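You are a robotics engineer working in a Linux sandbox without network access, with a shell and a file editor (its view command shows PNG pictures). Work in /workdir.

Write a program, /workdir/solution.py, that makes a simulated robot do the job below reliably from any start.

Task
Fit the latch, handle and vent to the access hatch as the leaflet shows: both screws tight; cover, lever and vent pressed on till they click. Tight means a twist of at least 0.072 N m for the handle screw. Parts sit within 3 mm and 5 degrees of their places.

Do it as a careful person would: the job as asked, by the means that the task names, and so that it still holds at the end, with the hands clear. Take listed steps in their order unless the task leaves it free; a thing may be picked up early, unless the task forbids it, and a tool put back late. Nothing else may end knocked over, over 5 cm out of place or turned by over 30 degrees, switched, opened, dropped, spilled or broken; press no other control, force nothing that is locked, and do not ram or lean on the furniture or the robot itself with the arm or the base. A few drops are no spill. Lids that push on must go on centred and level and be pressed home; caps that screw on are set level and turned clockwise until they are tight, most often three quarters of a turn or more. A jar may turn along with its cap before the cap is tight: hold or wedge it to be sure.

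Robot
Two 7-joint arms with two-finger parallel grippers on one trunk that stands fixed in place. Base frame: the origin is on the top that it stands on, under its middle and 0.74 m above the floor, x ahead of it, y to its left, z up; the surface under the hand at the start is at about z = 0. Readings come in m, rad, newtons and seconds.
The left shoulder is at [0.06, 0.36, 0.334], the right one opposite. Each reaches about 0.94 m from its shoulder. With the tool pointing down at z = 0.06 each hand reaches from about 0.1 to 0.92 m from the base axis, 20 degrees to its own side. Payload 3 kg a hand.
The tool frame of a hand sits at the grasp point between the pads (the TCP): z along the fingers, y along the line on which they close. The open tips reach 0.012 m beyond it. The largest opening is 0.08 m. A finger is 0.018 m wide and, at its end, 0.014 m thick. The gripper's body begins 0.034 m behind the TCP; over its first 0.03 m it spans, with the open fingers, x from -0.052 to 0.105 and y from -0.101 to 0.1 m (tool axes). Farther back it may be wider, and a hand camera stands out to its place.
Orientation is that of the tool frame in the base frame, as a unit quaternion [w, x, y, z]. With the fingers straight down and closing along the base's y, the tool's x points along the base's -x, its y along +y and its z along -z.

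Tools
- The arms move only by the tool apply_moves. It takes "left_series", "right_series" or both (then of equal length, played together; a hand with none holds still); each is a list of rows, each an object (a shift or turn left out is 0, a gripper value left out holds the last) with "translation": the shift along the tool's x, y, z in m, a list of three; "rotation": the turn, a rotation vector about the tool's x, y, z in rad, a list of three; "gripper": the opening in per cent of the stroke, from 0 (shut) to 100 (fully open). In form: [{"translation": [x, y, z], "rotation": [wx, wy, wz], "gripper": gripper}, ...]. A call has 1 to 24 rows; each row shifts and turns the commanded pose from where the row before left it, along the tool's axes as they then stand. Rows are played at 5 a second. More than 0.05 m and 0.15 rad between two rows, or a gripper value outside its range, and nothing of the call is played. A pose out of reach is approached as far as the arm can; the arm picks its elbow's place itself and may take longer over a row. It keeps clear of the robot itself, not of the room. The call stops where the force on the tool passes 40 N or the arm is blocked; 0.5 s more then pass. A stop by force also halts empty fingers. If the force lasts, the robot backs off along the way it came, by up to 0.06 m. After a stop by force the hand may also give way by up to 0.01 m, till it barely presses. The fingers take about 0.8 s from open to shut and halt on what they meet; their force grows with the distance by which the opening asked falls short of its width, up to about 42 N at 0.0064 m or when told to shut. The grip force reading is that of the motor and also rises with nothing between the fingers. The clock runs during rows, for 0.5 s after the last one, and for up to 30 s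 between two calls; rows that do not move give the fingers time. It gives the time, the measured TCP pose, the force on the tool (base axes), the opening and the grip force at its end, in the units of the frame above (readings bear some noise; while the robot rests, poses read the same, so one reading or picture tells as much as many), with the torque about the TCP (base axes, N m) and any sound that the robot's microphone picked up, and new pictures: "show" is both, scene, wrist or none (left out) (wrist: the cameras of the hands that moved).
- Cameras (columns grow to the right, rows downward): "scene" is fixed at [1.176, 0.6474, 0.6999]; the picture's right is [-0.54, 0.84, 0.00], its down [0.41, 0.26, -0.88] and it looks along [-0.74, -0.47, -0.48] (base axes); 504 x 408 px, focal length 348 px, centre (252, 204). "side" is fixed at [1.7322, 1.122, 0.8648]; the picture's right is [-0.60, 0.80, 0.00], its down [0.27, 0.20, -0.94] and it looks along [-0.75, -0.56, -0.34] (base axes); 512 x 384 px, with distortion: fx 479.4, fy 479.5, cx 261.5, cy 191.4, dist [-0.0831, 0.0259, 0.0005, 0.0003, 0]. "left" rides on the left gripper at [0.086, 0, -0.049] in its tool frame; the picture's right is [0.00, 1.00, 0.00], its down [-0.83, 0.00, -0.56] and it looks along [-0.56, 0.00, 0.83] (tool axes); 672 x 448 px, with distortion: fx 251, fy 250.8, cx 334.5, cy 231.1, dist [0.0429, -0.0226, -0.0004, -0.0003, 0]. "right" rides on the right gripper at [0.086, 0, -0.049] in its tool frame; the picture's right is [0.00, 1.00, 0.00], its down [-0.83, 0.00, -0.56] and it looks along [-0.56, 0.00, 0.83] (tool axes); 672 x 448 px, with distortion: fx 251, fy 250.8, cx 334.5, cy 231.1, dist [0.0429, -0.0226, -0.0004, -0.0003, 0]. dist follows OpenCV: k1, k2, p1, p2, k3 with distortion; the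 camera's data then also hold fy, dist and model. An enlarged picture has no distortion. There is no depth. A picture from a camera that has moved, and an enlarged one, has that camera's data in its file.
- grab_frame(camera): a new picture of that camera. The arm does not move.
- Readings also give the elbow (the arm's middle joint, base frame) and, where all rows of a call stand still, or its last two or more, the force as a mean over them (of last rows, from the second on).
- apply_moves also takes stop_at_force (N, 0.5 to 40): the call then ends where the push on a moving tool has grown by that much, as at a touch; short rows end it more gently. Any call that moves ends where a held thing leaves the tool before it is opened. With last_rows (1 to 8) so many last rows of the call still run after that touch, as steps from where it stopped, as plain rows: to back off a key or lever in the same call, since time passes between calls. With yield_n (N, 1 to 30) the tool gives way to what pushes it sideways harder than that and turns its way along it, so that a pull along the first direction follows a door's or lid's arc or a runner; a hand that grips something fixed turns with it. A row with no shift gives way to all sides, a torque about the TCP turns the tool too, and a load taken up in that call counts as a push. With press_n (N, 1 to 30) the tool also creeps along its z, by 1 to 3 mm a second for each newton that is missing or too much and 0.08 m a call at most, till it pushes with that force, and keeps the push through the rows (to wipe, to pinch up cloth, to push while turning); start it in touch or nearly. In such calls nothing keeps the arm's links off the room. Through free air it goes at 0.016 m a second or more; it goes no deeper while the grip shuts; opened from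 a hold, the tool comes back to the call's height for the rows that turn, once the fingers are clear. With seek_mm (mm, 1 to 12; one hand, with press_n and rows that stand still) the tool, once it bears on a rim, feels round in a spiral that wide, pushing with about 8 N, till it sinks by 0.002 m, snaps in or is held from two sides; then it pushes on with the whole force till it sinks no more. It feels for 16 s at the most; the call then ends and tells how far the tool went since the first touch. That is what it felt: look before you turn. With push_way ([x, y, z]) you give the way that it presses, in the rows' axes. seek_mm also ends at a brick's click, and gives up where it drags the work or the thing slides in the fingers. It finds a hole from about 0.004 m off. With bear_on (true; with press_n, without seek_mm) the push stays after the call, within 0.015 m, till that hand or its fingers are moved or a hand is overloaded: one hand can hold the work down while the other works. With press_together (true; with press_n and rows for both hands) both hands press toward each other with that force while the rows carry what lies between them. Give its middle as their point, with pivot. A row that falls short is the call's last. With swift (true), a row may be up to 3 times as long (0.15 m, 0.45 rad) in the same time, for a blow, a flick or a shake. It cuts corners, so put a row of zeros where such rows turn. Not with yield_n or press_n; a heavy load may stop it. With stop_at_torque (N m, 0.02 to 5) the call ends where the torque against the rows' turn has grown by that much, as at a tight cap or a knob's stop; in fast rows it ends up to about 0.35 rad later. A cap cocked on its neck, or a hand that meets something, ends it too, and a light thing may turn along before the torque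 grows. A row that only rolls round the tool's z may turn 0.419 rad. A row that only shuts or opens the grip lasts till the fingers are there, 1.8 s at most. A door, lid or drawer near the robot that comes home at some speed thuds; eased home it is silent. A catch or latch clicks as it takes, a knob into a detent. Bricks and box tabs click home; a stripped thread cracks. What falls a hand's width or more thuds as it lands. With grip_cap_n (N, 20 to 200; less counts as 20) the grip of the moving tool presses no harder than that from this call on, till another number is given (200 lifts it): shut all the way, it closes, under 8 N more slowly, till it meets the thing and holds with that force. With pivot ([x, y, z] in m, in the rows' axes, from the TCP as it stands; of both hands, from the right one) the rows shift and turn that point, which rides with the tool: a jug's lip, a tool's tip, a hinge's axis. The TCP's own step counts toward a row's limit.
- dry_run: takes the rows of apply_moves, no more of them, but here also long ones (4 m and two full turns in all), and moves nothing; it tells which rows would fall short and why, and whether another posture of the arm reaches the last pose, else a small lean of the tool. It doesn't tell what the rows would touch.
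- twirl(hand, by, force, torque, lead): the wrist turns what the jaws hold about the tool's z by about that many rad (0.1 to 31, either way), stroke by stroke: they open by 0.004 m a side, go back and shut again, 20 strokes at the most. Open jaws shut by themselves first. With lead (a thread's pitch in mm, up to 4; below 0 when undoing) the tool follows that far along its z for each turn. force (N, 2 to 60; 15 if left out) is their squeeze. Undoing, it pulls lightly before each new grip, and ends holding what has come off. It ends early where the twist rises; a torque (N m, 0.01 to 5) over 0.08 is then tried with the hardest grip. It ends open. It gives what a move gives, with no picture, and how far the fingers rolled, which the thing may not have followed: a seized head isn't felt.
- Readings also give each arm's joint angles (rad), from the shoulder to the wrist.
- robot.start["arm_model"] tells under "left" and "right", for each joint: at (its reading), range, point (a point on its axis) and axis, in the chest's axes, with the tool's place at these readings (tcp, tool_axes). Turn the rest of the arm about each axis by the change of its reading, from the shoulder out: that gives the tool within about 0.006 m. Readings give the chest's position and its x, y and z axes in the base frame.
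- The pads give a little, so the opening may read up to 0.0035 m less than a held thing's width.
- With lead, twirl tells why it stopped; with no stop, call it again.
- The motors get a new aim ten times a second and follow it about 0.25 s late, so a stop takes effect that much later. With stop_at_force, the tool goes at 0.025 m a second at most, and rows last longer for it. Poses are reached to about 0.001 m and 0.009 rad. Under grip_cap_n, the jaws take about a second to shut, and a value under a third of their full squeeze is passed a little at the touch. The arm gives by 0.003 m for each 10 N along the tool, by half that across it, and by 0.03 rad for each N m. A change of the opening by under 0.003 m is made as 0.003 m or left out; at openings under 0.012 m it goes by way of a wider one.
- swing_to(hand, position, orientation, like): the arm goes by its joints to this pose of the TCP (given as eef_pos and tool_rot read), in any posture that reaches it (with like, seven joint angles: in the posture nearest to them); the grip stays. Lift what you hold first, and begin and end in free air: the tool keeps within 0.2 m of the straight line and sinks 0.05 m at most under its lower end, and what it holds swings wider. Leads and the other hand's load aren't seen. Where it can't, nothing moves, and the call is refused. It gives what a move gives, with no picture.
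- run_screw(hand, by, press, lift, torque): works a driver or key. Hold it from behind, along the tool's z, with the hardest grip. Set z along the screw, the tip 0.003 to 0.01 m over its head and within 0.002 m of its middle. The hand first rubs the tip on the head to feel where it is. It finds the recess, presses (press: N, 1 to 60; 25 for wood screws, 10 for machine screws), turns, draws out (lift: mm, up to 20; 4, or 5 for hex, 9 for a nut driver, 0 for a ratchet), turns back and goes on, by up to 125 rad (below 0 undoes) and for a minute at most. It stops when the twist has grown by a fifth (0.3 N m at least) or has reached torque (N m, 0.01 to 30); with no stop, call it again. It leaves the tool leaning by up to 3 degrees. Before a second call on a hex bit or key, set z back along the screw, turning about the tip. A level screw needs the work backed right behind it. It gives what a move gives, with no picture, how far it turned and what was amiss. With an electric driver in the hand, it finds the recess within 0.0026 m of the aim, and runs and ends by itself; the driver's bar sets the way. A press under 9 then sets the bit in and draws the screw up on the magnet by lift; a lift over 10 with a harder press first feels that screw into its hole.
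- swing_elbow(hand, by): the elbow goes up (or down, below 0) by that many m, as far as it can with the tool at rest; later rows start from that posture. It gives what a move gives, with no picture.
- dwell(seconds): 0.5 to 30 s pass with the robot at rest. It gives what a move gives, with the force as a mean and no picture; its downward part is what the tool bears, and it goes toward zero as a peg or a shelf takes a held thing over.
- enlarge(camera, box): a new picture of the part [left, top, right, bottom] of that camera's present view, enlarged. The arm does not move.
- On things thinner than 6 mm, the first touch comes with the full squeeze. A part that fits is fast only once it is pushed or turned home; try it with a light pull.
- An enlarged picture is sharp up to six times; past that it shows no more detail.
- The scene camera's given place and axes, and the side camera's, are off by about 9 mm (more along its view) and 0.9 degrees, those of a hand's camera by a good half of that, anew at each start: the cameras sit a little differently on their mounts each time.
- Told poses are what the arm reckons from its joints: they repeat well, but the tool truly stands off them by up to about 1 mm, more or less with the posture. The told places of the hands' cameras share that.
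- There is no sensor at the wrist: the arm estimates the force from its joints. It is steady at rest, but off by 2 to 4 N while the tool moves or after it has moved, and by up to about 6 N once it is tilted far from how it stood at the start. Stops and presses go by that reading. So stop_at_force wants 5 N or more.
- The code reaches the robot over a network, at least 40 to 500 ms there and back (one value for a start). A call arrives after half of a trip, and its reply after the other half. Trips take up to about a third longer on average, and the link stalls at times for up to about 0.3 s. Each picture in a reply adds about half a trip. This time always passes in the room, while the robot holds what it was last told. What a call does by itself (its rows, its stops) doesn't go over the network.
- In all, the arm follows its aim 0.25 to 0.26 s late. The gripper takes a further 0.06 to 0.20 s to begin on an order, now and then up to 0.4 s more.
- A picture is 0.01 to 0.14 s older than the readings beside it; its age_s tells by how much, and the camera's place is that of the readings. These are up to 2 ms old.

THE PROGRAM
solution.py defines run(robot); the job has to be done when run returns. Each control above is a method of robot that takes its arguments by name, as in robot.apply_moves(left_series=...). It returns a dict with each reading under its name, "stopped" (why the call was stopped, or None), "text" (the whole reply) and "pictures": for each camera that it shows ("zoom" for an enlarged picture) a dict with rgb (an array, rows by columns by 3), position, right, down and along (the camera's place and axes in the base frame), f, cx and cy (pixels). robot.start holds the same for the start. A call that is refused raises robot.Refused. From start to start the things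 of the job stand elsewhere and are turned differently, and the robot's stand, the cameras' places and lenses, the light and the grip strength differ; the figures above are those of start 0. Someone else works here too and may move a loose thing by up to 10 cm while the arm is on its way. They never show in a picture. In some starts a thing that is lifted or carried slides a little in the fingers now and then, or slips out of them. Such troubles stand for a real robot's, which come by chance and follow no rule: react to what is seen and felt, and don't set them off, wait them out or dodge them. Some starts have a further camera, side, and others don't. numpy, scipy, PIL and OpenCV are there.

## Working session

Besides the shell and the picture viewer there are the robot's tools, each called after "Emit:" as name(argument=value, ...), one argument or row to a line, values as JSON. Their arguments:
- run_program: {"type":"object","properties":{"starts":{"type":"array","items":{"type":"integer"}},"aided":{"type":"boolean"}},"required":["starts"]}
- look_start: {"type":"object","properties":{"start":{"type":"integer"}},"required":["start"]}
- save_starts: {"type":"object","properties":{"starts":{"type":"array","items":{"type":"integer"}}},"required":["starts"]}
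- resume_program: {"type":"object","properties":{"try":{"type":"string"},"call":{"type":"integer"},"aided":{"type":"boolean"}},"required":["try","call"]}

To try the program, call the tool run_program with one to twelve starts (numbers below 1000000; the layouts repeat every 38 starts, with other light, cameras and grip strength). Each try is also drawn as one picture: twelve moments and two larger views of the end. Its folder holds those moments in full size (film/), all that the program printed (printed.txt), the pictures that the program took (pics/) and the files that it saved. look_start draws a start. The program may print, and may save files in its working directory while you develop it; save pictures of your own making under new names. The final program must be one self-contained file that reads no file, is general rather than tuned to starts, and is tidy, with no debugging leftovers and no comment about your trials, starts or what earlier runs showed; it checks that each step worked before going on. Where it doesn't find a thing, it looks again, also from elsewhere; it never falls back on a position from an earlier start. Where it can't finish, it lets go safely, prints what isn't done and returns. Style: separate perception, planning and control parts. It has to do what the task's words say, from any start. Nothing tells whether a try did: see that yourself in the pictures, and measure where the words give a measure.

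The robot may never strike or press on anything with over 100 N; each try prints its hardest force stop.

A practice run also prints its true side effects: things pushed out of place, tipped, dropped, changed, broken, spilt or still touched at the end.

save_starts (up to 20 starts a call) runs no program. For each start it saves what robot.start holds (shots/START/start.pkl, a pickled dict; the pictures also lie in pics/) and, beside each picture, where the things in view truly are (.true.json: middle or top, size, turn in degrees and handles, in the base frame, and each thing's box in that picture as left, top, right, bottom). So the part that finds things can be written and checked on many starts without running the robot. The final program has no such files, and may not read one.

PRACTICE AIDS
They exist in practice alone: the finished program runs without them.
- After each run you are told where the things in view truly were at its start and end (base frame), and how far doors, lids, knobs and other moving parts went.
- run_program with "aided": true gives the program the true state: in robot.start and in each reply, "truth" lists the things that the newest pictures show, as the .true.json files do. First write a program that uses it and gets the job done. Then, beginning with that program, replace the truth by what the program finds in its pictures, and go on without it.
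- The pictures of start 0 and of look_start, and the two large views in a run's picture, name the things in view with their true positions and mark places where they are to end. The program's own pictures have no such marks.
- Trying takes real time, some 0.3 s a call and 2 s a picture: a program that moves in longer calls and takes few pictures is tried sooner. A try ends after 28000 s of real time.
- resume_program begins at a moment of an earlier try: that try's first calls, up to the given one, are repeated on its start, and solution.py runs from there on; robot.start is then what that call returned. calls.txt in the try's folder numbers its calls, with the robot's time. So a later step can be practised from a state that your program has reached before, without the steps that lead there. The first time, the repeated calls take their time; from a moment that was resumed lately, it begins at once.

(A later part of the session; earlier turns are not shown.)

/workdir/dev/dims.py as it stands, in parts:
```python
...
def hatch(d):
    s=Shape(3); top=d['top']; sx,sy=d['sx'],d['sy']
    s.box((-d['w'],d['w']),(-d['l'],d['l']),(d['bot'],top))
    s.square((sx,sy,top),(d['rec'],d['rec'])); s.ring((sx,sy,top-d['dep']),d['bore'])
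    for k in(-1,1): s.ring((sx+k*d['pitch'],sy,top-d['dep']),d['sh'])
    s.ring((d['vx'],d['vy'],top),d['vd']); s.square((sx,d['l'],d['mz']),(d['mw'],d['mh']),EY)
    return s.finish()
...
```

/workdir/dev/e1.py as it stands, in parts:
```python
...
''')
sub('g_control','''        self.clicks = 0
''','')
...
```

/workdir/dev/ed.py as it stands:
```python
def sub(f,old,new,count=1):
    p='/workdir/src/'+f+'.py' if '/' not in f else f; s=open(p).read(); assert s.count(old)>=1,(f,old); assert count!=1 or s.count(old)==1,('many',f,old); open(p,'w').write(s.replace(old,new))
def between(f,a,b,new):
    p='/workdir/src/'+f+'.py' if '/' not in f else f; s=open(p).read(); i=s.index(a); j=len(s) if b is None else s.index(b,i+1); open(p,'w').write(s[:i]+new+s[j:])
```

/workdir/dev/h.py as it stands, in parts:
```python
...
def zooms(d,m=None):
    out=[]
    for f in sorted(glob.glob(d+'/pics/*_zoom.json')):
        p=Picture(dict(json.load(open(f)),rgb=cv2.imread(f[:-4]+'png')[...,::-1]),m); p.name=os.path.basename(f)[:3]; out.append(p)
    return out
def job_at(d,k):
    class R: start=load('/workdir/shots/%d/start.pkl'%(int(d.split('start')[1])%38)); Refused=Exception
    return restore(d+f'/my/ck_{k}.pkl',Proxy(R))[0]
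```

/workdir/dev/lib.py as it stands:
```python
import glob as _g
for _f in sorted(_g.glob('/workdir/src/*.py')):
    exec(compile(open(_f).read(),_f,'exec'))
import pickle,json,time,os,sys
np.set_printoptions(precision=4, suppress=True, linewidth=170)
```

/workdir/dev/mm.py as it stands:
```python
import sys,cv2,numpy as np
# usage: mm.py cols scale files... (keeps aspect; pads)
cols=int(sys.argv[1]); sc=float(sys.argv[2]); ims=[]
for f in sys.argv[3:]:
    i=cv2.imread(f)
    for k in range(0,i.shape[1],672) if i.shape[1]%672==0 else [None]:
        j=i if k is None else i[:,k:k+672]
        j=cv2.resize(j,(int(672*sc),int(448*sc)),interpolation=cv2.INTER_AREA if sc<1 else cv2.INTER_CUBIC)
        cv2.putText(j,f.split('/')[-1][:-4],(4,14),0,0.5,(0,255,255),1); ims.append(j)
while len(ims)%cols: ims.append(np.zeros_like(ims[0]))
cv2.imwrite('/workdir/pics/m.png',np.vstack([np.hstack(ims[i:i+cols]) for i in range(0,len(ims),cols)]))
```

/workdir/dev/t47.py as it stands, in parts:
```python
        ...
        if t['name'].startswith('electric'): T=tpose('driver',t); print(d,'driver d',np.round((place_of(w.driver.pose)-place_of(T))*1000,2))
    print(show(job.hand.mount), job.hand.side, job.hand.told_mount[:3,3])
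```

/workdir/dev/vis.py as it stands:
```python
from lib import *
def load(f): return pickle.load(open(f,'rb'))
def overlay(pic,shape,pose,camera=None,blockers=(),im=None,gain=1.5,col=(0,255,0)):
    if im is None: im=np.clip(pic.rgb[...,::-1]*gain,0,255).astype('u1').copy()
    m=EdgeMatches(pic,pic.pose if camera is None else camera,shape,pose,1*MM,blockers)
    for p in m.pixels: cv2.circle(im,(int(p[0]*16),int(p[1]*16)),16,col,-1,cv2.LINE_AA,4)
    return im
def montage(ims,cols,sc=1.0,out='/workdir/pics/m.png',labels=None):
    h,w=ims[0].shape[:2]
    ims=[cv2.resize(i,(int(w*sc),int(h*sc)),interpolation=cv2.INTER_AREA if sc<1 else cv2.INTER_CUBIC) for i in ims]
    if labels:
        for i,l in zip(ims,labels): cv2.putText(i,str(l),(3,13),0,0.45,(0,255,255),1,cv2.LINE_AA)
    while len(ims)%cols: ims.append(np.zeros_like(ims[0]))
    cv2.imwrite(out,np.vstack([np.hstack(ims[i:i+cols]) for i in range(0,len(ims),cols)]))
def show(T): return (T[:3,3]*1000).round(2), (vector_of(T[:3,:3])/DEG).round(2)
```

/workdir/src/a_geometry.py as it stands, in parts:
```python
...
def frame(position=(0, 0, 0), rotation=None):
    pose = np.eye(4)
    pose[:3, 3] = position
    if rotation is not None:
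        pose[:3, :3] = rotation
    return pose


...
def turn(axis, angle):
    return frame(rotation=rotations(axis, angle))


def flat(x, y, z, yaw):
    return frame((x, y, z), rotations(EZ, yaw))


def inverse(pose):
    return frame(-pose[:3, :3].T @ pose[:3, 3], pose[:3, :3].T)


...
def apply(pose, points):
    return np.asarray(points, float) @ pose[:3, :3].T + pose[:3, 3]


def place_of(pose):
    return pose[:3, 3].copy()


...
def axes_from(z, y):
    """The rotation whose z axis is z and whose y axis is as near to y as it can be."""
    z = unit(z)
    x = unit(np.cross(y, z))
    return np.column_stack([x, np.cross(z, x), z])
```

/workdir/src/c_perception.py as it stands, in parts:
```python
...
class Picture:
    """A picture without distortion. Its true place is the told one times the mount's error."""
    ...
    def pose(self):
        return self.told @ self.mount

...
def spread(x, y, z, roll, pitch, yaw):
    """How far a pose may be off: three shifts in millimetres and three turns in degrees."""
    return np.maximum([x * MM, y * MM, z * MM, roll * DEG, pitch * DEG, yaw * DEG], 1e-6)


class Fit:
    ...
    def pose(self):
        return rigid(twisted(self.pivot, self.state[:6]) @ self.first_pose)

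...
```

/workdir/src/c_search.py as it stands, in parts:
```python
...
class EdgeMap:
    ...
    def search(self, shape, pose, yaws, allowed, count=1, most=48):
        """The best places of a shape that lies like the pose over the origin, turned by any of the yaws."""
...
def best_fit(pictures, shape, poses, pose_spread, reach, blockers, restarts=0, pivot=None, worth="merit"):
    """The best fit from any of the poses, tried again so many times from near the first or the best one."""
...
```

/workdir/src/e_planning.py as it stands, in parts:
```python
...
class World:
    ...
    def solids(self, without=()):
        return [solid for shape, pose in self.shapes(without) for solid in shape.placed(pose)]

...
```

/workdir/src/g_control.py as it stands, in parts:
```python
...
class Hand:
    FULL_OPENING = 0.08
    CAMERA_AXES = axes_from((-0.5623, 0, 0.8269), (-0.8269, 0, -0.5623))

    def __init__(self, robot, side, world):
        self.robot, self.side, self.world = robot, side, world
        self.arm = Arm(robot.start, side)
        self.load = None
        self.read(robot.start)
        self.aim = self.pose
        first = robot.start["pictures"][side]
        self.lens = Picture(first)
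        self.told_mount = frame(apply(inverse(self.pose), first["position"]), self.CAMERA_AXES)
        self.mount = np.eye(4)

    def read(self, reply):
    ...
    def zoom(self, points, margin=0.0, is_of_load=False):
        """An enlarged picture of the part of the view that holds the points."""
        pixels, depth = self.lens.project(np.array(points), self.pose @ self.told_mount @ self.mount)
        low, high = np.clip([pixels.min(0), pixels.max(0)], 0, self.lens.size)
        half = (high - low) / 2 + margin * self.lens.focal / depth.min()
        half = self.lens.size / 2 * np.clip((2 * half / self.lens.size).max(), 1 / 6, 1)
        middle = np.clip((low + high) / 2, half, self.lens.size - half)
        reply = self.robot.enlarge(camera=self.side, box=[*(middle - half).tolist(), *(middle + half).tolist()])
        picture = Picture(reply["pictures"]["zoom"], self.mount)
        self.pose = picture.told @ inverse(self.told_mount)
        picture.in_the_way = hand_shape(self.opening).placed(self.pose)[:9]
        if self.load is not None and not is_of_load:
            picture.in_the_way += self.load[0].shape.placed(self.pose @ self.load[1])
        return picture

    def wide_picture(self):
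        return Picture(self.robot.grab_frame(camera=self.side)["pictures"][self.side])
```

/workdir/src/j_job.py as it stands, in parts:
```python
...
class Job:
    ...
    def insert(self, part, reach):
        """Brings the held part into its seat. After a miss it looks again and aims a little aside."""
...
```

```bash
cd /workdir; python3 - <<'E'
import sys; sys.path.insert(0,'dev')
from ed import *
sub('g_control','''    CAMERA_AXES = axes_from((-0.5623, 0, 0.8269), (-0.8269, 0, -0.5623))
''','''    TOLD_MOUNT = frame((0.086, 0, -0.049), axes_from((-0.5623, 0, 0.8269), (-0.8269, 0, -0.5623)))
''')
sub('g_control','''        first = robot.start["pictures"][side]
        self.lens = Picture(first)
        self.told_mount = frame(apply(inverse(self.pose), first["position"]), self.CAMERA_AXES)
        self.mount = np.eye(4)
''','''        self.mount, self.camera_shifts = np.eye(4), []
        self.lens = self.picture_of(robot.start["pictures"][side])
''')
sub('g_control','''        picture = Picture(reply["pictures"]["zoom"], self.mount)
''','''        picture = self.picture_of(reply["pictures"]["zoom"])
''')
sub('g_control','''        return Picture(self.robot.grab_frame(camera=self.side)["pictures"][self.side])
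''','''        return self.picture_of(self.robot.grab_frame(camera=self.side)["pictures"][self.side])

    def picture_of(self, data):
        """The camera's told places stand off the tool's readings by a steady shift, which is taken out."""
        self.camera_shifts.append(data["position"] - place_of(self.pose @ self.TOLD_MOUNT))
        return Picture({**data, "position": data["position"] - np.median(self.camera_shifts, 0)}, self.mount)
''')
E
sed -i 's/\.told_mount/.TOLD_MOUNT/g' src/*.py dev/*.py; grep -n "TOLD_MOUNT\|CAMERA_AXES" src/*.py dev/data.py dev/vis.py dev/rig.py dev/lib.py; cat dev/data.py; grep "^STEP\|^END" runs/029_start90/log.txt runs/029_start93/log.txt
```

```text
src/f_choices.py:27:    offset = place_of(hand.TOLD_MOUNT)
src/f_moves.py:69:    cosines = unit(grasps.poses[:, :3] @ hand.TOLD_MOUNT[:, 3])[:, 2]
src/g_control.py:9:    TOLD_MOUNT = frame((0.086, 0, -0.049), axes_from((-0.5623, 0, 0.8269), (-0.8269, 0, -0.5623)))
src/g_control.py:134:        pixels, depth = self.lens.project(np.array(points), self.pose @ self.TOLD_MOUNT @ self.mount)
src/g_control.py:141:        self.pose = picture.told @ inverse(self.TOLD_MOUNT)
src/g_control.py:152:        self.camera_shifts.append(data["position"] - place_of(self.pose @ self.TOLD_MOUNT))
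src/j_job.py:231:                options.append((3 * hidden(head, place_of(poses[1] @ hand.TOLD_MOUNT), solids).mean(), poses))
from lay import *
def dirs():
    out={}
    for f in sorted(glob.glob('/workdir/runs/*/data.pkl')):
        d=os.path.dirname(f); out[int(d.split('start')[1])%38]=d
    return out
KEYS='hatch driver latch spindle cassette plate screw0 screw1 cover lever vent'.split()
def load_data(d,mount=True):
    D=load(d+'/data.pkl'); z=sorted(glob.glob(d+'/pics/*_zoom.json')); D['m']=m=D['mount'].copy() if mount else np.eye(4)
    rd=lambda f:dict(json.load(open(f)),rgb=cv2.imread(f[:-4]+'png')[...,::-1])
    P=D['P']=collections.defaultdict(list)
    for (tag,n,side,tool,op),f in zip([p for p in D['pics'] if p[0]!='wide'],z):
        p=Picture(rd(f),m); p.tool=tool; p.in_the_way=hand_shape(op).placed(tool)[:9]; P[tag].append(p)
    for side in('left','right'):
        f=sorted(glob.glob(d+f'/pics/*_{side}.json'))[-1]; P['wide'].append(Picture(rd(f)))
    D['by']={t['name']:t for t in D['truth']}
    return D
def cal_data(s):
    d=dirs()[s]; D=load_data(d,False); c=load(d+'/cal.pkl'); D['m'][:]=c['mount']; D['dir']=d
    w=D['w']=World(); w.bench=c['bench']; w.things=[Thing('hatch',HATCH,c['hatch']),Thing('driver',DRIVER,w.bench@DRIVER_IN_HOLDER)]
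    return D
def set_hand(h,P):
    q=h.space().best_posture(h.joints,P)[0]; x,y,z,ww=Rotation.from_matrix(P[:3,:3]).as_quat(); k=h.side
    h.read({k+'_tool_rot':[ww,x,y,z],k+'_eef_pos':P[:3,3],k+'_joint angles':q,k+'_finger_gap':.08,k+'_wrist_force':[0,0,0]})
def full_world(s,side=None):
    d=dirs()[s]; c=load(d+'/cal.pkl'); F=load(d+'/found.pkl')
    class R: start=load(f'/workdir/shots/{s}/start.pkl')
    w=World(); H={k:Hand(R,k,w) for k in('left','right')}; w.bench=c['bench']
    T=dict(zip(KEYS,w.things)); T['hatch'].pose=c['hatch']; T['driver'].pose=w.bench@DRIVER_IN_HOLDER; T['spindle'].pose=w.bench@SPINDLE_IN_HOLDER
    for n,p in F.items(): T[n].pose=p
    main=side or('left' if abs(yaw_of(w.bench))<.3 else 'right'); o=H['right' if main=='left' else 'left']
    set_hand(o,plan_rest(o)); return w,H[main],T
runs/029_start90/log.txt:STEP 0 find the hatch and the parts real 0
runs/029_start90/log.txt:STEP 1 fit the latch real 77
runs/029_start90/log.txt:STEP 2 fit the spindle real 131
runs/029_start90/log.txt:STEP 3 fit the cassette real 175
runs/029_start90/log.txt:STEP 4 fit the rose plate real 217
runs/029_start90/log.txt:STEP 5 fit the first screw real 256
runs/029_start90/log.txt:STEP 6 fit the second screw real 356
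runs/029_start90/log.txt:STEP 7 tighten the screws real 475
runs/029_start90/log.txt:STEP 8 fit the rose cover real 653
runs/029_start90/log.txt:STEP 9 fit the lever real 710
runs/029_start90/log.txt:END real 1507 calls 693 t 1239.0
runs/029_start93/log.txt:STEP 0 find the hatch and the parts real 0
runs/029_start93/log.txt:STEP 1 fit the latch real 77
runs/029_start93/log.txt:STEP 2 fit the spindle real 132
runs/029_start93/log.txt:STEP 3 fit the cassette real 186
runs/029_start93/log.txt:STEP 4 fit the rose plate real 232
runs/029_start93/log.txt:STEP 5 fit the first screw real 268
runs/029_start93/log.txt:STEP 6 fit the second screw real 370
runs/029_start93/log.txt:STEP 7 tighten the screws real 475
runs/029_start93/log.txt:STEP 8 fit the rose cover real 653
runs/029_start93/log.txt:STEP 9 fit the lever real 710
runs/029_start93/log.txt:END real 1641 calls 763 t 1364.7
```

```bash
cd /workdir; awk '/STEP 8/,0' runs/029_start93/log.txt | cut -c1-200 | head -90
```

```text
STEP 8 fit the rose cover real 653
  #314 t560 95 confirm cover s0.94 sh1.00 d [0.5 0.2 0.2][-0.1 0.2 -0.1]
  #314 t560 TAKE rose cover lean 8 open 67  tcp [0.9 0.0 14.5]
  #316 t564 96 glance cover s0.95 sh1.00 d [-0.3 0.1 0.3][-0.0 0.0 0.1]
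  #321 t574 97 measure_load cover s0.87 sh0.93 d [0.6 -0.1 -0.8][0.3 0.1 -0.1]
  #321 t574 gap 58.6
  #323 t577 98 measure_load cover s0.86 sh0.93 d [-0.0 0.0 0.0][-0.1 0.0 -0.0]
  #324 t577 99 refit_hatch plate s0.84 sh0.60 d [-0.1 -0.0 -0.0][-0.0 -0.0 -0.1]
  #326 t579 100 measure_load cover s0.90 sh0.93 d [0.0 0.0 0.0][-0.1 -0.0 -0.1]
  #327 t579 101 refit_hatch plate s0.85 sh0.51 d [0.2 -0.1 -0.0][-0.0 -0.0 -0.1]
  #329 t584 LETGO rose cover lean 8 F [-1.0 0.8 0.6] at [-61.8 37.8 56.0][-0.2 0.2 0.2]
  #335 t596 REPLY row 10 (left hand): touch as was asked; the commanded pose n heard: snap z 81.7 F [0.5 -0.4 1.6]
  #342 t604 102 refit_hatch hatch s0.95 sh0.18 d [0.0 0.0 -0.0][-0.0 0.0 -0.0]
  #342 t604 103 inspect cover s0.87 sh0.96 d [-0.2 -0.2 -0.3][0.6 0.4 -0.1]
 ck 9 call 342
STEP 9 fit the lever real 710
  #346 t611 104 confirm lever s0.75 sh1.00 d [0.3 0.4 1.1][0.2 1.0 -0.1]
  #346 t611 TAKE lever lean 37 open 28  tcp [0.0 -6.7 9.5]
  #348 t616 105 glance lever s0.83 sh0.96 d [0.5 -0.3 -0.8][-0.0 -0.0 0.1]
  #350 t623 REPLY row 18 (left hand): touch as was asked; the commanded pose n  z 18.5 F [0.4 1.0 0.2]
  #353 t627 106 measure_load lever s0.83 sh0.79 d [0.6 -0.0 1.2][-0.2 -0.7 -0.3]
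  #353 t627 gap 17.0
  #356 t634 107 measure_load lever s0.80 sh0.80 d [-0.4 -0.3 0.1][0.9 -0.6 0.4]
  #357 t634 108 refit_hatch cover s0.91 sh0.39 d [0.2 0.0 -0.0][-0.0 -0.0 0.0]
  #359 t636 109 measure_load lever s0.81 sh0.81 d [-0.1 -0.2 -0.1][0.3 -0.5 0.5]
  #360 t636 110 refit_hatch cover s0.88 sh0.41 d [0.2 0.1 -0.0][-0.0 -0.0 0.0]
  #362 t640 LETGO lever lean 54 F [-1.8 0.2 -1.4] at [-62.7 37.9 75.0][-0.4 -0.1 90.0]
  #369 t651 111 confirm lever s0.38 sh1.00 d [1.5 3.5 -4.8][-0.2 -4.2 1.8]
  #379 t670 112 confirm lever s0.70 sh1.00 d [0.1 -0.0 0.1][-0.0 -0.4 0.1]
  #383 t676 113 confirm lever s0.48 sh1.00 d [0.1 -0.0 1.0][0.2 -0.4 0.5]
  #387 t681 114 confirm lever s0.45 sh0.98 d [-1.9 0.4 1.4][2.8 3.8 -0.6]
  #391 t692 115 locate_hatch hatch s0.87 sh0.74 d [-0.9 -0.3 -0.0][0.0 0.0 -0.1]
  #419 t740 116 confirm lever s0.64 sh1.00 d [0.6 -0.8 -0.6][-0.1 0.0 -0.2]
  #423 t745 117 confirm lever s0.37 sh0.95 d [-0.0 0.6 5.8][-0.4 9.3 0.6]
  #427 t751 118 confirm lever s0.30 sh1.00 d [-4.8 -2.5 1.9][4.6 -3.5 -0.4]
  #427 t751 TAKE lever lean 2 open 28  tcp [-0.4 0.0 21.0]
  #430 t767 119 glance lever s0.68 sh1.00 d [0.3 0.9 -0.1][-0.0 0.0 -0.0]
  #435 t775 120 measure_load lever s0.87 sh0.49 d [-0.8 -0.2 -1.1][0.3 -0.6 0.2]
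  #435 t775 gap 20.0
  #438 t781 121 measure_load lever s0.87 sh0.49 d [-0.1 0.0 0.1][0.0 0.1 0.0]
  #439 t781 122 refit_hatch cover s0.77 sh0.97 d [0.1 -0.2 -0.0][0.0 -0.0 -0.2]
  #441 t783 123 measure_load lever s0.86 sh0.48 d [-0.0 0.0 -0.1][-0.0 -0.3 -0.0]
  #442 t783 124 refit_hatch cover s0.68 sh0.88 d [-0.1 -1.1 0.0][-0.0 0.0 0.2]
  #444 t786 LETGO lever lean 7 F [0.1 0.0 -1.3] at [-55.9 44.3 75.7][-0.2 -0.0 -90.0]
  #451 t796 125 confirm lever s0.47 sh1.00 d [1.9 -4.7 -3.8][8.4 -2.9 -0.4]
  #461 t816 126 confirm lever s0.48 sh1.00 d [1.4 0.6 -1.5][-1.4 -2.7 -0.8]
  #465 t822 127 confirm lever s0.47 sh1.00 d [0.3 1.9 -0.1][6.2 -1.0 -2.0]
  #469 t828 128 confirm lever s0.46 sh1.00 d [1.1 -1.9 -0.2][2.0 0.4 -0.4]
  #473 t837 129 locate_hatch hatch s0.48 sh0.81 d [-3.6 -11.6 -0.0][-0.0 -0.0 -0.0]
  #485 t856 130 locate_hatch hatch s0.82 sh0.81 d [0.2 0.0 0.0][-0.0 0.0 -0.0]
  #516 t909 131 confirm lever s0.62 sh1.00 d [0.3 -0.2 0.5][-0.1 -0.8 -0.2]
  #521 t916 132 confirm lever s0.50 sh1.00 d [1.4 -0.1 1.1][0.4 -6.6 -0.8]
  #525 t921 133 confirm lever s0.29 sh1.00 d [0.2 1.4 0.9][-0.7 -1.0 -0.7]
  #525 t921 TAKE lever lean 0 open 28  tcp [3.8 0.0 23.5]
  #527 t934 134 glance lever s0.71 sh0.95 d [0.3 0.2 0.3][-0.0 0.0 -0.0]
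  #532 t942 135 measure_load lever s0.80 sh0.66 d [-0.1 -0.0 0.4][-0.5 0.0 -0.3]
  #532 t942 gap 20.0
  #534 t944 136 measure_load lever s0.75 sh0.66 d [0.1 -0.0 -0.1][-0.0 0.0 -0.0]
  #535 t944 137 refit_hatch cover s0.35 sh0.96 d [-3.9 -1.2 -0.0][0.0 0.0 -0.1]
Trouble while trying to fit the lever: the rose cover is not where it was.
  #539 t950 138 locate_hatch hatch s0.87 sh0.73 d [0.1 0.1 0.0][-0.0 0.0 0.0]
  #541 t954 139 measure_load lever s0.76 sh0.66 d [-0.0 0.0 0.1][0.1 0.2 -0.0]
  #542 t954 140 refit_hatch cover s0.28 sh0.96 d [1.9 -1.5 0.0][-0.0 -0.0 0.1]
Trouble while trying to fit the lever: the rose cover is not where it was.
  #546 t959 141 locate_hatch hatch s0.87 sh0.73 d [0.1 0.1 0.0][-0.0 0.0 -0.0]
  #548 t971 REPLY row 23 (left hand): touch as was asked; the commanded pose n  z 77.9 F [-0.4 -0.9 -0.5]
  #550 t973 REPLY row 3 (left hand): touch as was asked; the commanded pose no  z 77.6 F [-0.3 0.0 0.1]
  #550 t973 LETGO lever lean 0 F [-0.3 0.0 0.1] at [88.6 -0.5 54.4][12.3 -0.9 -178.8]
  #557 t983 142 confirm lever s0.40 sh1.00 d [-3.5 -0.1 -0.4][2.5 -7.5 -1.5]
  #567 t1001 143 confirm lever s0.74 sh1.00 d [0.2 0.2 -0.3][0.3 0.2 0.1]
  #567 t1001 TAKE lever lean 8 open 28  tcp [3.8 0.0 23.5]
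  #569 t1005 144 glance lever s0.70 sh1.00 d [-0.1 -0.1 0.1][0.0 0.0 0.1]
  #574 t1014 145 measure_load lever s0.83 sh0.68 d [0.9 -0.3 -0.7][0.7 -0.1 0.5]
  #574 t1014 gap 19.8
  #576 t1016 146 measure_load lever s0.73 sh0.68 d [-0.0 -0.1 -0.1][0.0 -0.2 0.1]
  #577 t1016 147 refit_hatch cover s0.25 sh0.96 d [1.7 -1.4 0.0][-0.0 -0.0 0.1]
Trouble while trying to fit the lever: the rose cover is not where it was.
  #581 t1022 148 locate_hatch hatch s0.85 sh0.74 d [0.1 0.1 0.0][-0.0 0.0 -0.0]
  #583 t1025 149 measure_load lever s0.74 sh0.68 d [-0.1 0.0 0.1][-0.1 0.3 0.0]
  #584 t1025 150 refit_hatch cover s0.26 sh0.96 d [1.8 -1.4 0.0][-0.0 -0.0 -0.1]
Trouble while trying to fit the lever: the rose cover is not where it was.
  #588 t1031 151 locate_hatch hatch s0.87 sh0.73 d [-0.1 -0.1 0.0][-0.0 0.0 0.0]
  #590 t1043 REPLY row 23 (left hand): touch as was asked; the commanded pose n  z 77.0 F [0.2 0.6 0.4]
  #592 t1045 REPLY row 3 (left hand): touch as was asked; the commanded pose no  z 76.9 F [-0.1 -0.4 -0.1]
  #592 t1045 LETGO lever lean 0 F [-0.1 -0.4 -0.1] at [89.6 0.1 54.7][-12.1 -0.8 178.9]
  #599 t1054 152 confirm lever s0.37 sh1.00 d [-3.7 -1.7 -0.7][-0.0 -7.6 -2.4]
  #609 t1074 153 confirm lever s0.67 sh1.00 d [-0.1 0.1 -0.1][0.7 0.3 0.2]
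  #613 t1080 154 confirm lever s0.57 sh0.92 d [0.4 -0.1 1.0][0.0 0.5 0.1]
  #617 t1085 155 confirm lever s0.52 sh0.92 d [-0.3 -1.0 -4.5][-5.4 1.1 -1.6]
  #621 t1095 156 locate_hatch hatch s0.82 sh0.81 d [0.1 0.1 0.0][-0.0 0.0 -0.0]
```

```bash
cd /workdir; ls runs/029_start93/my | grep "11[1-9]_\|12[0-5]_"; python3 dev/mm.py 1 0.9 runs/029_start93/my/111_* runs/029_start93/my/112_* runs/029_start93/my/116_*; cat src/c_search.py | sed -n 1,220p
```

```text
111_confirm_lever.jpg
112_confirm_lever.jpg
113_confirm_lever.jpg
114_confirm_lever.jpg
115_locate_hatch_hatch.jpg
116_confirm_lever.jpg
117_confirm_lever.jpg
118_confirm_lever.jpg
119_glance_lever.jpg
120_measure_load_lever.jpg
121_measure_load_lever.jpg
122_refit_hatch_cover.jpg
123_measure_load_lever.jpg
124_refit_hatch_cover.jpg
125_confirm_lever.jpg


# ======================================================================================
# Perception: searching the bench
# ======================================================================================

def edge_pixels(picture):
    """The pixels on edges, with a second pixel further along the edge, and how plain each edge is."""
    across, down = (cv2.Sobel(picture.tones, cv2.CV_32F, *order, scale=1 / 8) for order in ((1, 0), (0, 1)))
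    xx, yy, xy = np.sum(across * across, 2), np.sum(down * down, 2), np.sum(across * down, 2)
    strength = np.sqrt((xx + yy) / 2 + np.hypot((xx - yy) / 2, xy))
    rows, columns = np.nonzero(strength > 0.014)
    angles = np.arctan2(2 * xy[rows, columns], (xx - yy)[rows, columns]) / 2
    pixels, normals = np.column_stack([columns, rows]), np.column_stack([np.cos(angles), np.sin(angles)])
    peak = strength[rows, columns]
    keep = (peak >= sample(strength, pixels + normals)) & (peak > sample(strength, pixels - normals))
    keep &= picture.shows(pixels)
    return pixels[keep], (pixels + normals[:, ::-1] * (-1, 1))[keep], (peak ** 2 / (peak ** 2 + 0.045 ** 2))[keep]


def unexplained_edges(picture, known):
    """The picture's edge pixels without those that belong to the known shapes at their poses."""
    pixels, further, belief = picture.edges
    drawn = np.zeros((*picture.size[::-1], 2), np.float32)
    for shape, pose in known:
        points, tangents, _, _ = visible_edges(shape, apply(inverse(pose), place_of(picture.pose)))
        (starts, depth), (ends, _) = (picture.project(apply(pose, points + side * shape.spacing * tangents))
                                      for side in (-0.6, 0.6))
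        for i in np.nonzero(picture.shows(starts, -20))[0]:
            cv2.line(drawn, starts[i].round().astype(int), ends[i].round().astype(int),
                     unit(ends[i] - starts[i]).tolist(), max(3, round(2.5 * MM * picture.focal / depth[i])))
    keep = np.abs(np.sum(drawn[pixels[:, 1], pixels[:, 0]] * (further - pixels), 1)) < 0.95
    return pixels[keep], further[keep], belief[keep]


def outline_of(solid):
    shape = Shape()
    shape.solids = [solid]
    return shape.corners()


class EdgeMap:
    """The edges of several pictures laid onto level planes over a patch, sorted by their direction.

    Edges at a plane's height fall together in all pictures. The patch is given in the origin's axes.
    """

    DIRECTIONS = 8
    LAYER = 4 * MM

    def __init__(self, pictures, origin, patch, cell, known=()):
        self.pictures, self.origin, self.cell = pictures, origin, cell
        self.known = [solid for shape, pose in known for solid in shape.placed(pose)]
        self.edges = [unexplained_edges(picture, known) for picture in pictures]
        self.low = np.array(patch[0], float)
        self.size = np.ceil((patch[1] - self.low) / cell).astype(int) + 1
        self.grid = np.stack(np.meshgrid(*(np.arange(n) for n in self.size)), -1) * cell + self.low
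        self.layers = {}

    def cells(self, picture, directions, height):
        """Where rays from the camera meet the plane."""
        eye = apply(inverse(self.origin), place_of(picture.pose))
        ways = directions @ self.origin[:3, :3]
        return (eye[:2] + ways[:, :2] * (height - eye[2]) / np.minimum(ways[:, 2:], -0.05) - self.low) / self.cell

    def seen(self, picture, height):
        """Which cells of the plane a picture shows."""
        def paint(directions, value):
            hull = cv2.convexHull(self.cells(picture, directions, height).astype(np.float32))
            cv2.fillConvexPoly(mask, np.round(hull * 8).astype(np.int32), value, shift=3)

        mask = np.zeros(self.size[::-1], np.uint8)
        paint(picture.ray(np.array([(0, 0), (1, 0), (1, 1), (0, 1)]) * (picture.size - 9) + 4), 1)
        for solid in [*self.known, *picture.in_the_way]:
            corners = outline_of(solid)
            if corners[:, 2].max() > height + 1 * MM:
                corners[:, 2] = np.maximum(corners[:, 2], height)
                paint(unit(corners - place_of(picture.pose)), 0)
        return cv2.erode(mask, np.ones((3, 3), np.uint8))

    def layer(self, index):
        if index not in self.layers:
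            height = index * self.LAYER
            total = np.zeros((*self.size[::-1], self.DIRECTIONS), np.float32)
            count = np.zeros(self.size[::-1], np.float32)
            for picture, (pixels, further, belief) in zip(self.pictures, self.edges):
                mask = self.seen(picture, height)
                x, y, w, h = cv2.boundingRect(mask)
                if w * h:
                    at, to = (self.cells(picture, picture.ray(p), height) - (x, y) for p in (pixels, further))
                    keep = np.all((at > 0) & (at < (w - 1, h - 1)), 1)
                    angles = np.arctan2(*(to - at)[keep].T[::-1]) * self.DIRECTIONS / math.pi
                    columns, rows = np.round(at[keep]).astype(int).T
                    found = np.zeros((h, w, self.DIRECTIONS), np.float32)
                    for near in (np.floor(angles), np.floor(angles) + 1):
                        np.maximum.at(found, (rows, columns, near.astype(int) % self.DIRECTIONS),
                                      (belief[keep] * np.minimum(2 - 2 * np.abs(angles - near), 1)).astype(np.float32))
                    found = 0.3 * found + 0.7 * cv2.dilate(found, np.ones((3, 3), np.uint8))
                    total[y:y + h, x:x + w] += found * mask[y:y + h, x:x + w, None]
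                    count += mask
            mean = total / (count[..., None] + 0.4)
            clutter = cv2.blur(mean.mean(2), (9, 9))
            self.layers[index] = np.ascontiguousarray((mean - clutter[..., None]).transpose(2, 0, 1))
        return self.layers[index]

    def scores(self, points, tangents, weights):
        """How well edge points match the map, for each cell that their origin may lie over."""
        scores = np.zeros(self.size[::-1], np.float32)
        directions = np.round(np.arctan2(tangents[:, 1], tangents[:, 0]) * self.DIRECTIONS / math.pi).astype(int)
        steps = np.round(points / (self.cell, self.cell, self.LAYER)).astype(int)
        w, h = self.size
        for (x, y, z), direction, weight in zip(steps, directions % self.DIRECTIONS, weights / weights.sum()):
            into = scores[max(-y, 0):h - max(y, 0), max(-x, 0):w - max(x, 0)]
            cv2.scaleAdd(self.layer(z)[direction, max(y, 0):h + min(y, 0), max(x, 0):w + min(x, 0)], weight, into, into)
        return scores

    def search(self, shape, pose, yaws, allowed, count=1, most=48):
        """The best places of a shape that lies like the pose over the origin, turned by any of the yaws."""
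        points, tangents, _, weights = visible_edges(shape, apply(inverse(pose), (0.01, 0.02, 3)))
        chosen = np.unique(np.linspace(0, len(points) - 1, most).round().astype(int))
        points, tangents, weights = apply(pose, points[chosen]), tangents[chosen] @ pose[:3, :3].T, weights[chosen]
        best, best_yaw = np.full(self.size[::-1], -1, np.float32), np.zeros(self.size[::-1], np.float32)
        for yaw in yaws:
            rotation = rotations(EZ, yaw)
            scores = self.scores(points @ rotation.T, tangents @ rotation.T, weights)
            best_yaw[scores > best] = yaw
            np.maximum(best, scores, out=best)
        return self.peaks(best, best_yaw, pose, allowed, count)

    def peaks(self, best, best_yaw, pose, allowed, count):
        best, found = np.where(allowed, best, np.float32(-1)), []
        for _ in range(count):
            _, score, _, cell = cv2.minMaxLoc(best)
            x, y = self.low + np.array(cell) * self.cell
            found.append((score, self.origin @ flat(x, y, 0, best_yaw[cell[::-1]]) @ pose))
            cv2.circle(best, cell, round(14 * MM / self.cell), -1, -1)
        return found

    def spots(self, height):
        """How much each cell of a plane stands out from its surroundings, in all pictures that show it."""
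        total, count = np.zeros((2, *self.size[::-1]), np.float32)
        width = 2 * round(13 * MM / self.cell) + 1
        for picture in self.pictures:
            mask = self.seen(picture, height)
            x, y, w, h = cv2.boundingRect(mask)
            if w * h:
                points = np.dstack([self.grid[y:y + h, x:x + w], np.full((h, w), height)])
                tones = sample(picture.tones, picture.project(apply(self.origin, points))[0])
                levels = np.clip((tones - (2, -1, -1)) * (70, 110, 110), 0, 255)
                step = (levels - cv2.medianBlur(levels.astype(np.uint8), width)) / (70, 110, 110)
                contrast = np.clip(-step[..., 1] / 0.3, 0, 0.75) + np.clip(np.abs(step[..., 0]) / 0.9, 0, 0.6)
                total[y:y + h, x:x + w] += np.minimum(contrast, 1) * mask[y:y + h, x:x + w]
                count += mask
        return total / (count + 0.3)

    def search_screws(self, level, allowed, count):
        """The best places of spots that look like a screw lying at that level."""
        spots = cv2.GaussianBlur(self.spots(level + 3 * MM), (0, 0), 0.6 * MM / self.cell)
        lying = SCREW.lying(SCREW.ups[0], 0, 0, 0, level)
        axis = unit(lying[:3, 2] * (1, 1, 0))
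        basis = np.array([axis, np.cross(EZ, axis)]) * MM

        def mean_at(rotation, places):
            steps = np.round(np.array(places) @ basis @ rotation.T / self.cell).astype(int) + margin
            return sum(padded[y:y + self.size[1], x:x + self.size[0]] for x, y, _ in steps) / len(places)

        margin = round(22 * MM / self.cell)
        padded = np.pad(spots, margin)
        best, best_yaw = np.full((2, *self.size[::-1]), -1, np.float32)
        for yaw in np.arange(36) * 10 * DEG:
            rotation = rotations(EZ, yaw)
            inner = [mean_at(rotation, [(x + dx, 0) for dx in (-2.5, 0, 2.5)]) for x in (-8.5, 0, 8)]
            head = mean_at(rotation, [(10.5, -3.2), (10.5, 3.2)]) - mean_at(rotation, [(-10.5, -3.6), (-10.5, 3.6)])
            ends = [mean_at(rotation, [(side * x, y) for x in (17, 19) for y in (-1, 1)]) for side in (-1, 1)]
            sides = [mean_at(rotation, [(x, side * 7.5) for x in (-11, -6, -1, 4)]) for side in (-1, 1)]
            scores = (0.5 * np.min(inner, 0) + 0.5 * np.mean(inner, 0) + 0.2 * head
                      - 0.7 * np.max(ends, 0) - 0.35 * sum(sides))
            best_yaw[scores > best] = yaw
            np.maximum(best, scores, out=best)
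        return self.peaks(best, best_yaw, lying, allowed, count)


def yellow_places(picture):
    """Where the yellow blobs of a picture would be if they were the driver's grip, with their sizes."""
    tones, eye = picture.tones, place_of(picture.pose)
    yellow = ((tones[..., 1] - np.median(tones[..., 1]) > 0.75) & (tones[..., 2] > 0.3)).astype(np.uint8)
    _, _, boxes, centres = cv2.connectedComponentsWithStats(cv2.morphologyEx(yellow, cv2.MORPH_CLOSE, np.ones((5, 5))))
    for area, ray in zip(boxes[1:, cv2.CC_STAT_AREA], picture.ray(centres[1:])):
        distance = (0.17 - eye[2]) / min(ray[2], -0.2)
        size = area * (distance / picture.focal) ** 2 * (ray @ picture.pose[:3, 2]) ** 3
        if area > 40 and 600 * MM ** 2 < size < 8000 * MM ** 2:
            yield area, eye + ray * distance


def find_bench(picture, near):
    """The score and the pose of the holders, with the driver near a place."""
    edges = EdgeMap([picture], shift(near[0], near[1]), np.array([[-0.5, -0.5], [0.5, 0.5]]), 4 * MM)
    return edges.search(LANDMARKS, np.eye(4), np.arange(180) * 2 * DEG, np.linalg.norm(edges.grid, axis=-1) < 0.07,
                        most=150)[0]


def refine_bench(pictures, bench, known):
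    edges = EdgeMap(pictures, bench, np.array([[-0.12, -0.1], [0.16, 0.28]]), 2 * MM, known)
    _, pose = edges.search(HOLDERS, np.eye(4), np.arange(-6, 6, 0.7) * DEG, np.linalg.norm(edges.grid, axis=-1) < 0.05,
                           most=200)[0]
    return Fit(pictures, HOLDERS, pose, spread(3, 3, 0, 0, 0, 1), 3 * MM, edges.known)


MOUNT_SPREAD = spread(4, 4, 9, 0.5, 0.5, 0.5)


def find_hatch(pictures, bench, patch, known):
    """The best fit of the hatch, for a camera whose mount may still be off."""
    edges = EdgeMap(pictures, bench, patch, 4 * MM, known)
    _, pose = edges.search(HATCH.shape, np.eye(4), np.arange(180) * 2 * DEG, True, most=120)[0]
    return max((Fit(pictures, HATCH.shape, pose @ turn(EZ, half), spread(8, 8, 0, 0, 0, 3), reach, edges.known,
                    mount_spread=MOUNT_SPREAD) for half in (0, math.pi) for reach in (16 * MM, 30 * MM)),
               key=lambda fit: fit.score)
```

View /workdir/pics/m.png

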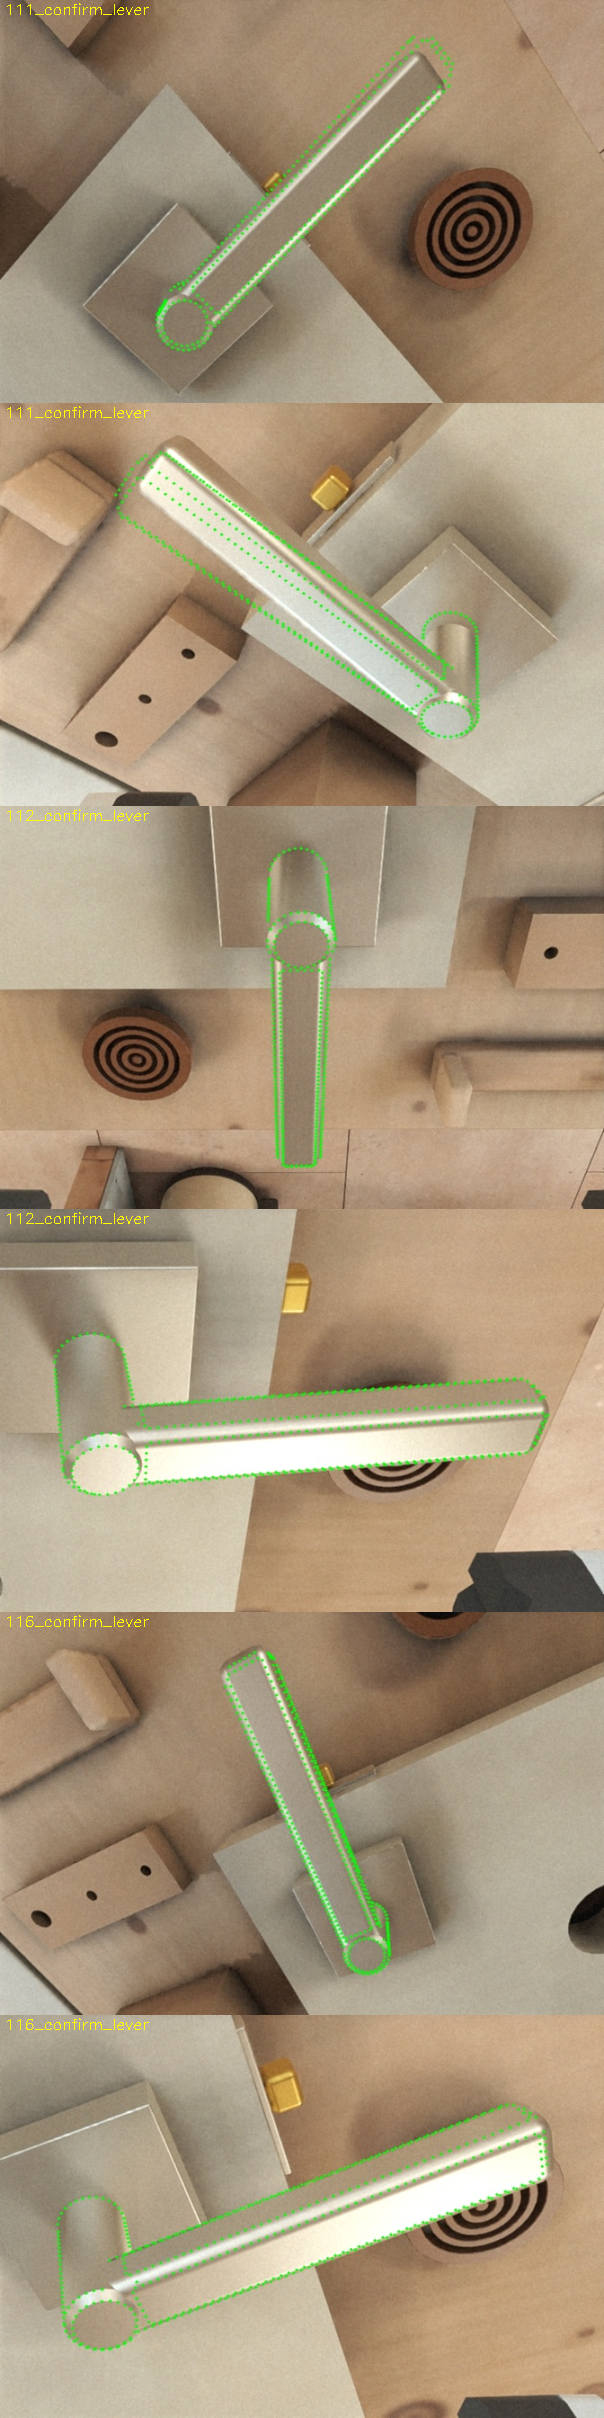

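```bash
cd /workdir/dev; cat > t48.py <<'E'
from h import *
for d in ['../runs/029_start93','../runs/029_start90']:
    job=job_at(d,9); w=job.world; Z=zooms(d,job.hand.mount); by={int(p.name):p for p in Z}
    lever=w.parts[7]
    L=[l for l in open(d+'/log.txt') if 'lever' in l and ('confirm' in l or 'LETGO' in l)][1:7]
    print(d,*L)
    names=sorted(by); 
    import re
    n=int(re.search(r'#(\d+)',L[1]).group(1))
    print([k for k in names if abs(k-n)<30])
E
python3 t48.py; sed -n 360,385p ../runs/029_start93/calls.txt | cut -c1-80
```

```text
../runs/029_start93   #362 t640 LETGO lever lean 54 F [-1.8 0.2 -1.4] at [-62.7 37.9 75.0][-0.4 -0.1 90.0]
   #369 t651 111 confirm lever s0.38 sh1.00 d [1.5 3.5 -4.8][-0.2 -4.2 1.8]
   #379 t670 112 confirm lever s0.70 sh1.00 d [0.1 -0.0 0.1][-0.0 -0.4 0.1]
   #383 t676 113 confirm lever s0.48 sh1.00 d [0.1 -0.0 1.0][0.2 -0.4 0.5]
   #387 t681 114 confirm lever s0.45 sh0.98 d [-1.9 0.4 1.4][2.8 3.8 -0.6]
   #419 t740 116 confirm lever s0.64 sh1.00 d [0.6 -0.8 -0.6][-0.1 0.0 -0.2]

[340, 342, 350, 352, 354, 356, 358, 361, 363, 368, 370, 371, 373, 374, 388, 390, 392, 394, 396]
../runs/029_start90   #352 t632 LETGO lever lean 8 F [-2.1 0.8 -1.9] at [75.2 12.4 65.8][-51.8 -90.4 91.5]
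   #360 t642 110 confirm lever s0.70 sh1.00 d [-0.2 -0.0 -1.0][1.1 -2.5 -0.2]
   #379 t668 LETGO lever lean 51 F [-1.0 2.3 -2.2] at [-62.2 39.1 75.3][-0.1 -0.1 179.9]
   #387 t682 118 confirm lever s0.60 sh1.00 d [-2.2 -0.9 -5.1][-1.7 -6.1 1.8]
   #402 t704 LETGO lever lean 8 F [-2.5 1.0 -2.4] at [-49.5 41.3 75.2][0.1 -0.1 -90.3]
   #409 t715 125 confirm lever s0.61 sh1.00 d [-1.1 -2.3 -5.0][7.4 -2.4 0.4]

[337, 339, 341, 343, 346, 348, 350, 355, 357, 358, 360, 361, 375, 377, 379, 383, 388]
360 636.4 s enlarge
361 637.5 s apply_moves
362 639.5 s apply_moves
363 641.1 s apply_moves
364 643.9 s apply_moves
365 645.4 s apply_moves
366 647.5 s swing_to
367 647.6 s enlarge
368 651.1 s swing_to
369 651.3 s enlarge
370 653.7 s swing_to
371 653.8 s enlarge
372 657.6 s swing_to
373 657.7 s enlarge
374 660.6 s swing_to
375 660.8 s enlarge
376 666.3 s swing_to
377 666.4 s enlarge
378 669.5 s swing_to
379 669.6 s enlarge
380 671.7 s swing_to
381 671.9 s enlarge
382 675.7 s swing_to
383 675.9 s enlarge
384 678.0 s swing_to
385 678.1 s enlarge
```

```bash
cd /workdir/dev; cat >> h.py <<'E'
def zooms_by_call(d,job):
    calls=[int(l.split()[0]) for l in open(d+'/calls.txt') if 'enlarge' in l and l.split()[0].isdigit()]
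    F=sorted(glob.glob(d+'/pics/*_zoom.json'),key=lambda f:int(os.path.basename(f).split('_')[0]))
    off=np.median(getattr(job.hand,'camera_shifts',[np.zeros(3)]),0)
    class D(dict):
        def __missing__(s,c):
            f=F[calls.index(c)]; j=json.load(open(f)); j['position']=j['position']-off
            s[c]=Picture(dict(j,rgb=cv2.imread(f[:-4]+'png')[...,::-1]),job.hand.mount); return s[c]
    return D()
E
cat > t48.py <<'E'
from h import *
for d,sets in [('../runs/029_start93',[((367,369),90),((377,379),90),((417,419),90)]),('../runs/029_start90',[((385,387),180)])]:
    job=job_at(d,9); w=job.world; Z=zooms_by_call(d,job); lever=w.parts[7]
    for cs,yaw in sets:
        P=[Z[c] for c in cs]; base=w.hatch.pose@SPINDLE_AXIS@flat(0,0,.073,yaw*DEG)
        t0=time.time()
        f=best_fit(P,LEVER.shape,[base@turn(EY,a*DEG) for a in(0,4,8,12)],spread(1.5,1.5,2,3,3,3),3*MM,w.solids([lever]),4,base)
        print(cs,round(f.score,2),show(inverse(base)@f.pose),time.time()-t0)
E
python3 t48.py
```

```text
(367, 369) 0.55 (array([-0.57,  0.22, -1.55]), array([-0.29,  6.25,  0.38])) 0.29437804222106934
(377, 379) 0.7 (array([-0.46,  0.19, -2.02]), array([-0.57,  5.8 ,  0.04])) 0.3032846450805664
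(417, 419) 0.63 (array([-0.03, -0.19, -1.84]), array([-0.62,  5.86, -0.03])) 0.28878068923950195
(385, 387) 0.6 (array([-0.15,  0.31, -2.01]), array([1.58, 6.15, 1.54])) 0.2826504707336426
```

```bash
cd /workdir; sed -n 253,340p src/c_search.py
```

```text
            best = max(best, fit_from(best.first_pose, reach / (1 + attempt % 4), best.state[:6] + aside), key=worth)
    return best


def fit_held_screw(picture, poses, closing, blockers):
    """Finds the head of a pinched screw first, and then how far the shank has swung about it."""
    def pivot_of(pose):
        top = apply(pose, SCREW_TOP)
        return frame(top, axes_from(top - place_of(picture.pose), closing))

    def best_of(twists, poses, reach):
        starts = [twisted(pivot_of(pose), twist) @ pose for pose in poses for twist in twists]
        return best_fit([picture], SCREW.shape, starts, spread(1, 0.7, 0.2, 4, 8, 4), reach, blockers, 0,
                        pivot_of(poses[0]), "evidence")

    fit = best_of([(x * MM, y * MM, 0, 0, 0, 0) for x in np.arange(-3, 3.1, 0.75) for y in (-0.6, 0, 0.6)], poses, 1.2 * MM)
    swung = best_of([(0, 0, 0, 0, pitch * DEG, 0) for pitch in range(-48, 49, 6)], [fit.pose], 1.2 * MM)
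    return swung if swung.evidence > fit.evidence + 1 else fit


def attitudes(kind, thorough):
    """The ways a part may lie: its upward side, how high it is propped up, and whether it rests flat."""
    if kind is LEVER:
        rolled = [rotations(EX, roll * DEG) @ rotations(EY, pitch * DEG) @ EZ
                  for pitch in (0, -13, 13) for roll in (0, 65, 90, 115, 180, -65, -90, -115)]
        return ([(up, 0, False) for up in rolled] + [(up, 12 * MM, False) for up in rolled[:8]]
                + [(up, sunk * MM, False) for up in rolled[::8] for sunk in (-14, -28)])
    found = [(up, 0, True) for up in kind.ups[:None if thorough else 1]]
    if thorough and kind is not SCREW:
        arounds = [0] if kind.is_round else np.arange(0, 360 / kind.turns, 45) * DEG
        found += [(bearing(around, slant * DEG), 0, False) for around in arounds for slant in (15, 30, 50, 75, 130, 155)]
    return found


def search_part(kind, pictures, bench, patch, known, levels, thorough):
    """Fits of the part at the likeliest places in a patch of the bench, the best first.

    Each level is a height and a test of the places at which a part can lie at that height.
    """
    cell = 1 * MM if kind is SCREW else np.clip(kind.radius / 18, 1.5 * MM, 3 * MM)
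    edges, found = EdgeMap(pictures, bench, patch, cell, known), []
    places = apply(bench, np.dstack([edges.grid, np.zeros(edges.size[::-1])]))
    for height, can_lie in levels:
        allowed = can_lie(places)
        if kind is SCREW:
            found += [(score, pose, True) for score, pose in edges.search_screws(height, allowed, 4)]
            continue
        for up, raised, is_flat in attitudes(kind, thorough):
            period = 2 * math.pi / (kind.turns if abs(up[2]) == 1 else 1)
            yaws = [0] if kind.is_round and abs(up[2]) == 1 else np.arange(0, period, 1.6 * cell / kind.radius)
            found += [(score, pose, is_flat) for score, pose in edges.search(
                kind.shape, kind.lying(up, 0, 0, 0, height + raised), yaws, allowed, 2 if is_flat else 1)]
    fits = []
    for score, pose, is_flat in sorted(found, key=lambda item: -item[0])[:12]:
        if score > (0.35 if kind is SCREW else 0.2):
            fit = best_fit(pictures, kind.shape, [pose], LYING_SPREAD if is_flat else PROPPED_SPREAD,
                           (3 if is_flat else 8) * MM, edges.known)
            fit.is_flat, fit.merit = is_flat, fit.merit + (score - 0.6 if kind is SCREW else 0.03 * is_flat)
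            fits.append(fit)
    return sorted(fits, key=lambda fit: -fit.merit)


LYING_SPREAD = spread(2, 2, 0.2, 0.3, 0.3, 4)
PROPPED_SPREAD = spread(5, 5, 5, 14, 14, 7)
STANDING_SPREAD = spread(2, 2, 0.5, 2, 2, 8)
GLANCE_SPREAD = spread(1, 1, 0.7, 0, 0, 3)
SEATED_SPREAD = spread(1.5, 1.5, 3, 2, 2, 2)
COCKED_SPREAD = spread(2.5, 2.5, 4, 7, 7, 3)
NUDGED_SPREAD = spread(2, 2, 1, 5, 3, 8)
SLID_SPREAD = spread(5, 0.5, 5, 3, 12, 3)
HELD_SPREAD = collections.defaultdict(lambda: spread(1, 0.3, 0.7, 0.5, 1, 1), {
    LEVER: spread(1, 0.4, 1, 2, 2, 2), SPINDLE: spread(1, 0.3, 0.7, 1, 2, 2)})


def resting_like(world, kind, pose):
    """The poses near the given one in which a part rests flat on the bench or on the hatch."""
    middle, up = apply(pose, kind.middle), pose[2, :3]
    spin = turn(EZ, math.atan2(up[1], up[0]) if kind.is_round and abs(up[2]) < 0.7 else 0)
    pose = pose @ spin
    up = max(kind.ups[:1] if kind is SCREW else kind.ups, key=lambda up: up @ pose[2, :3])
    plain = kind.lying(up, *middle[:2], 0, HATCH_TOP if apply(pose, kind.corners)[:, 2].min() > 0.04 else 0)
    yaw = yaw_of(pose @ inverse(plain))
    turns = (0, 15, -15, 180) if kind is SCREW else (0,)
    return [frame(middle) @ turn(EZ, yaw + angle * DEG) @ frame(-middle) @ plain for angle in turns]
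```

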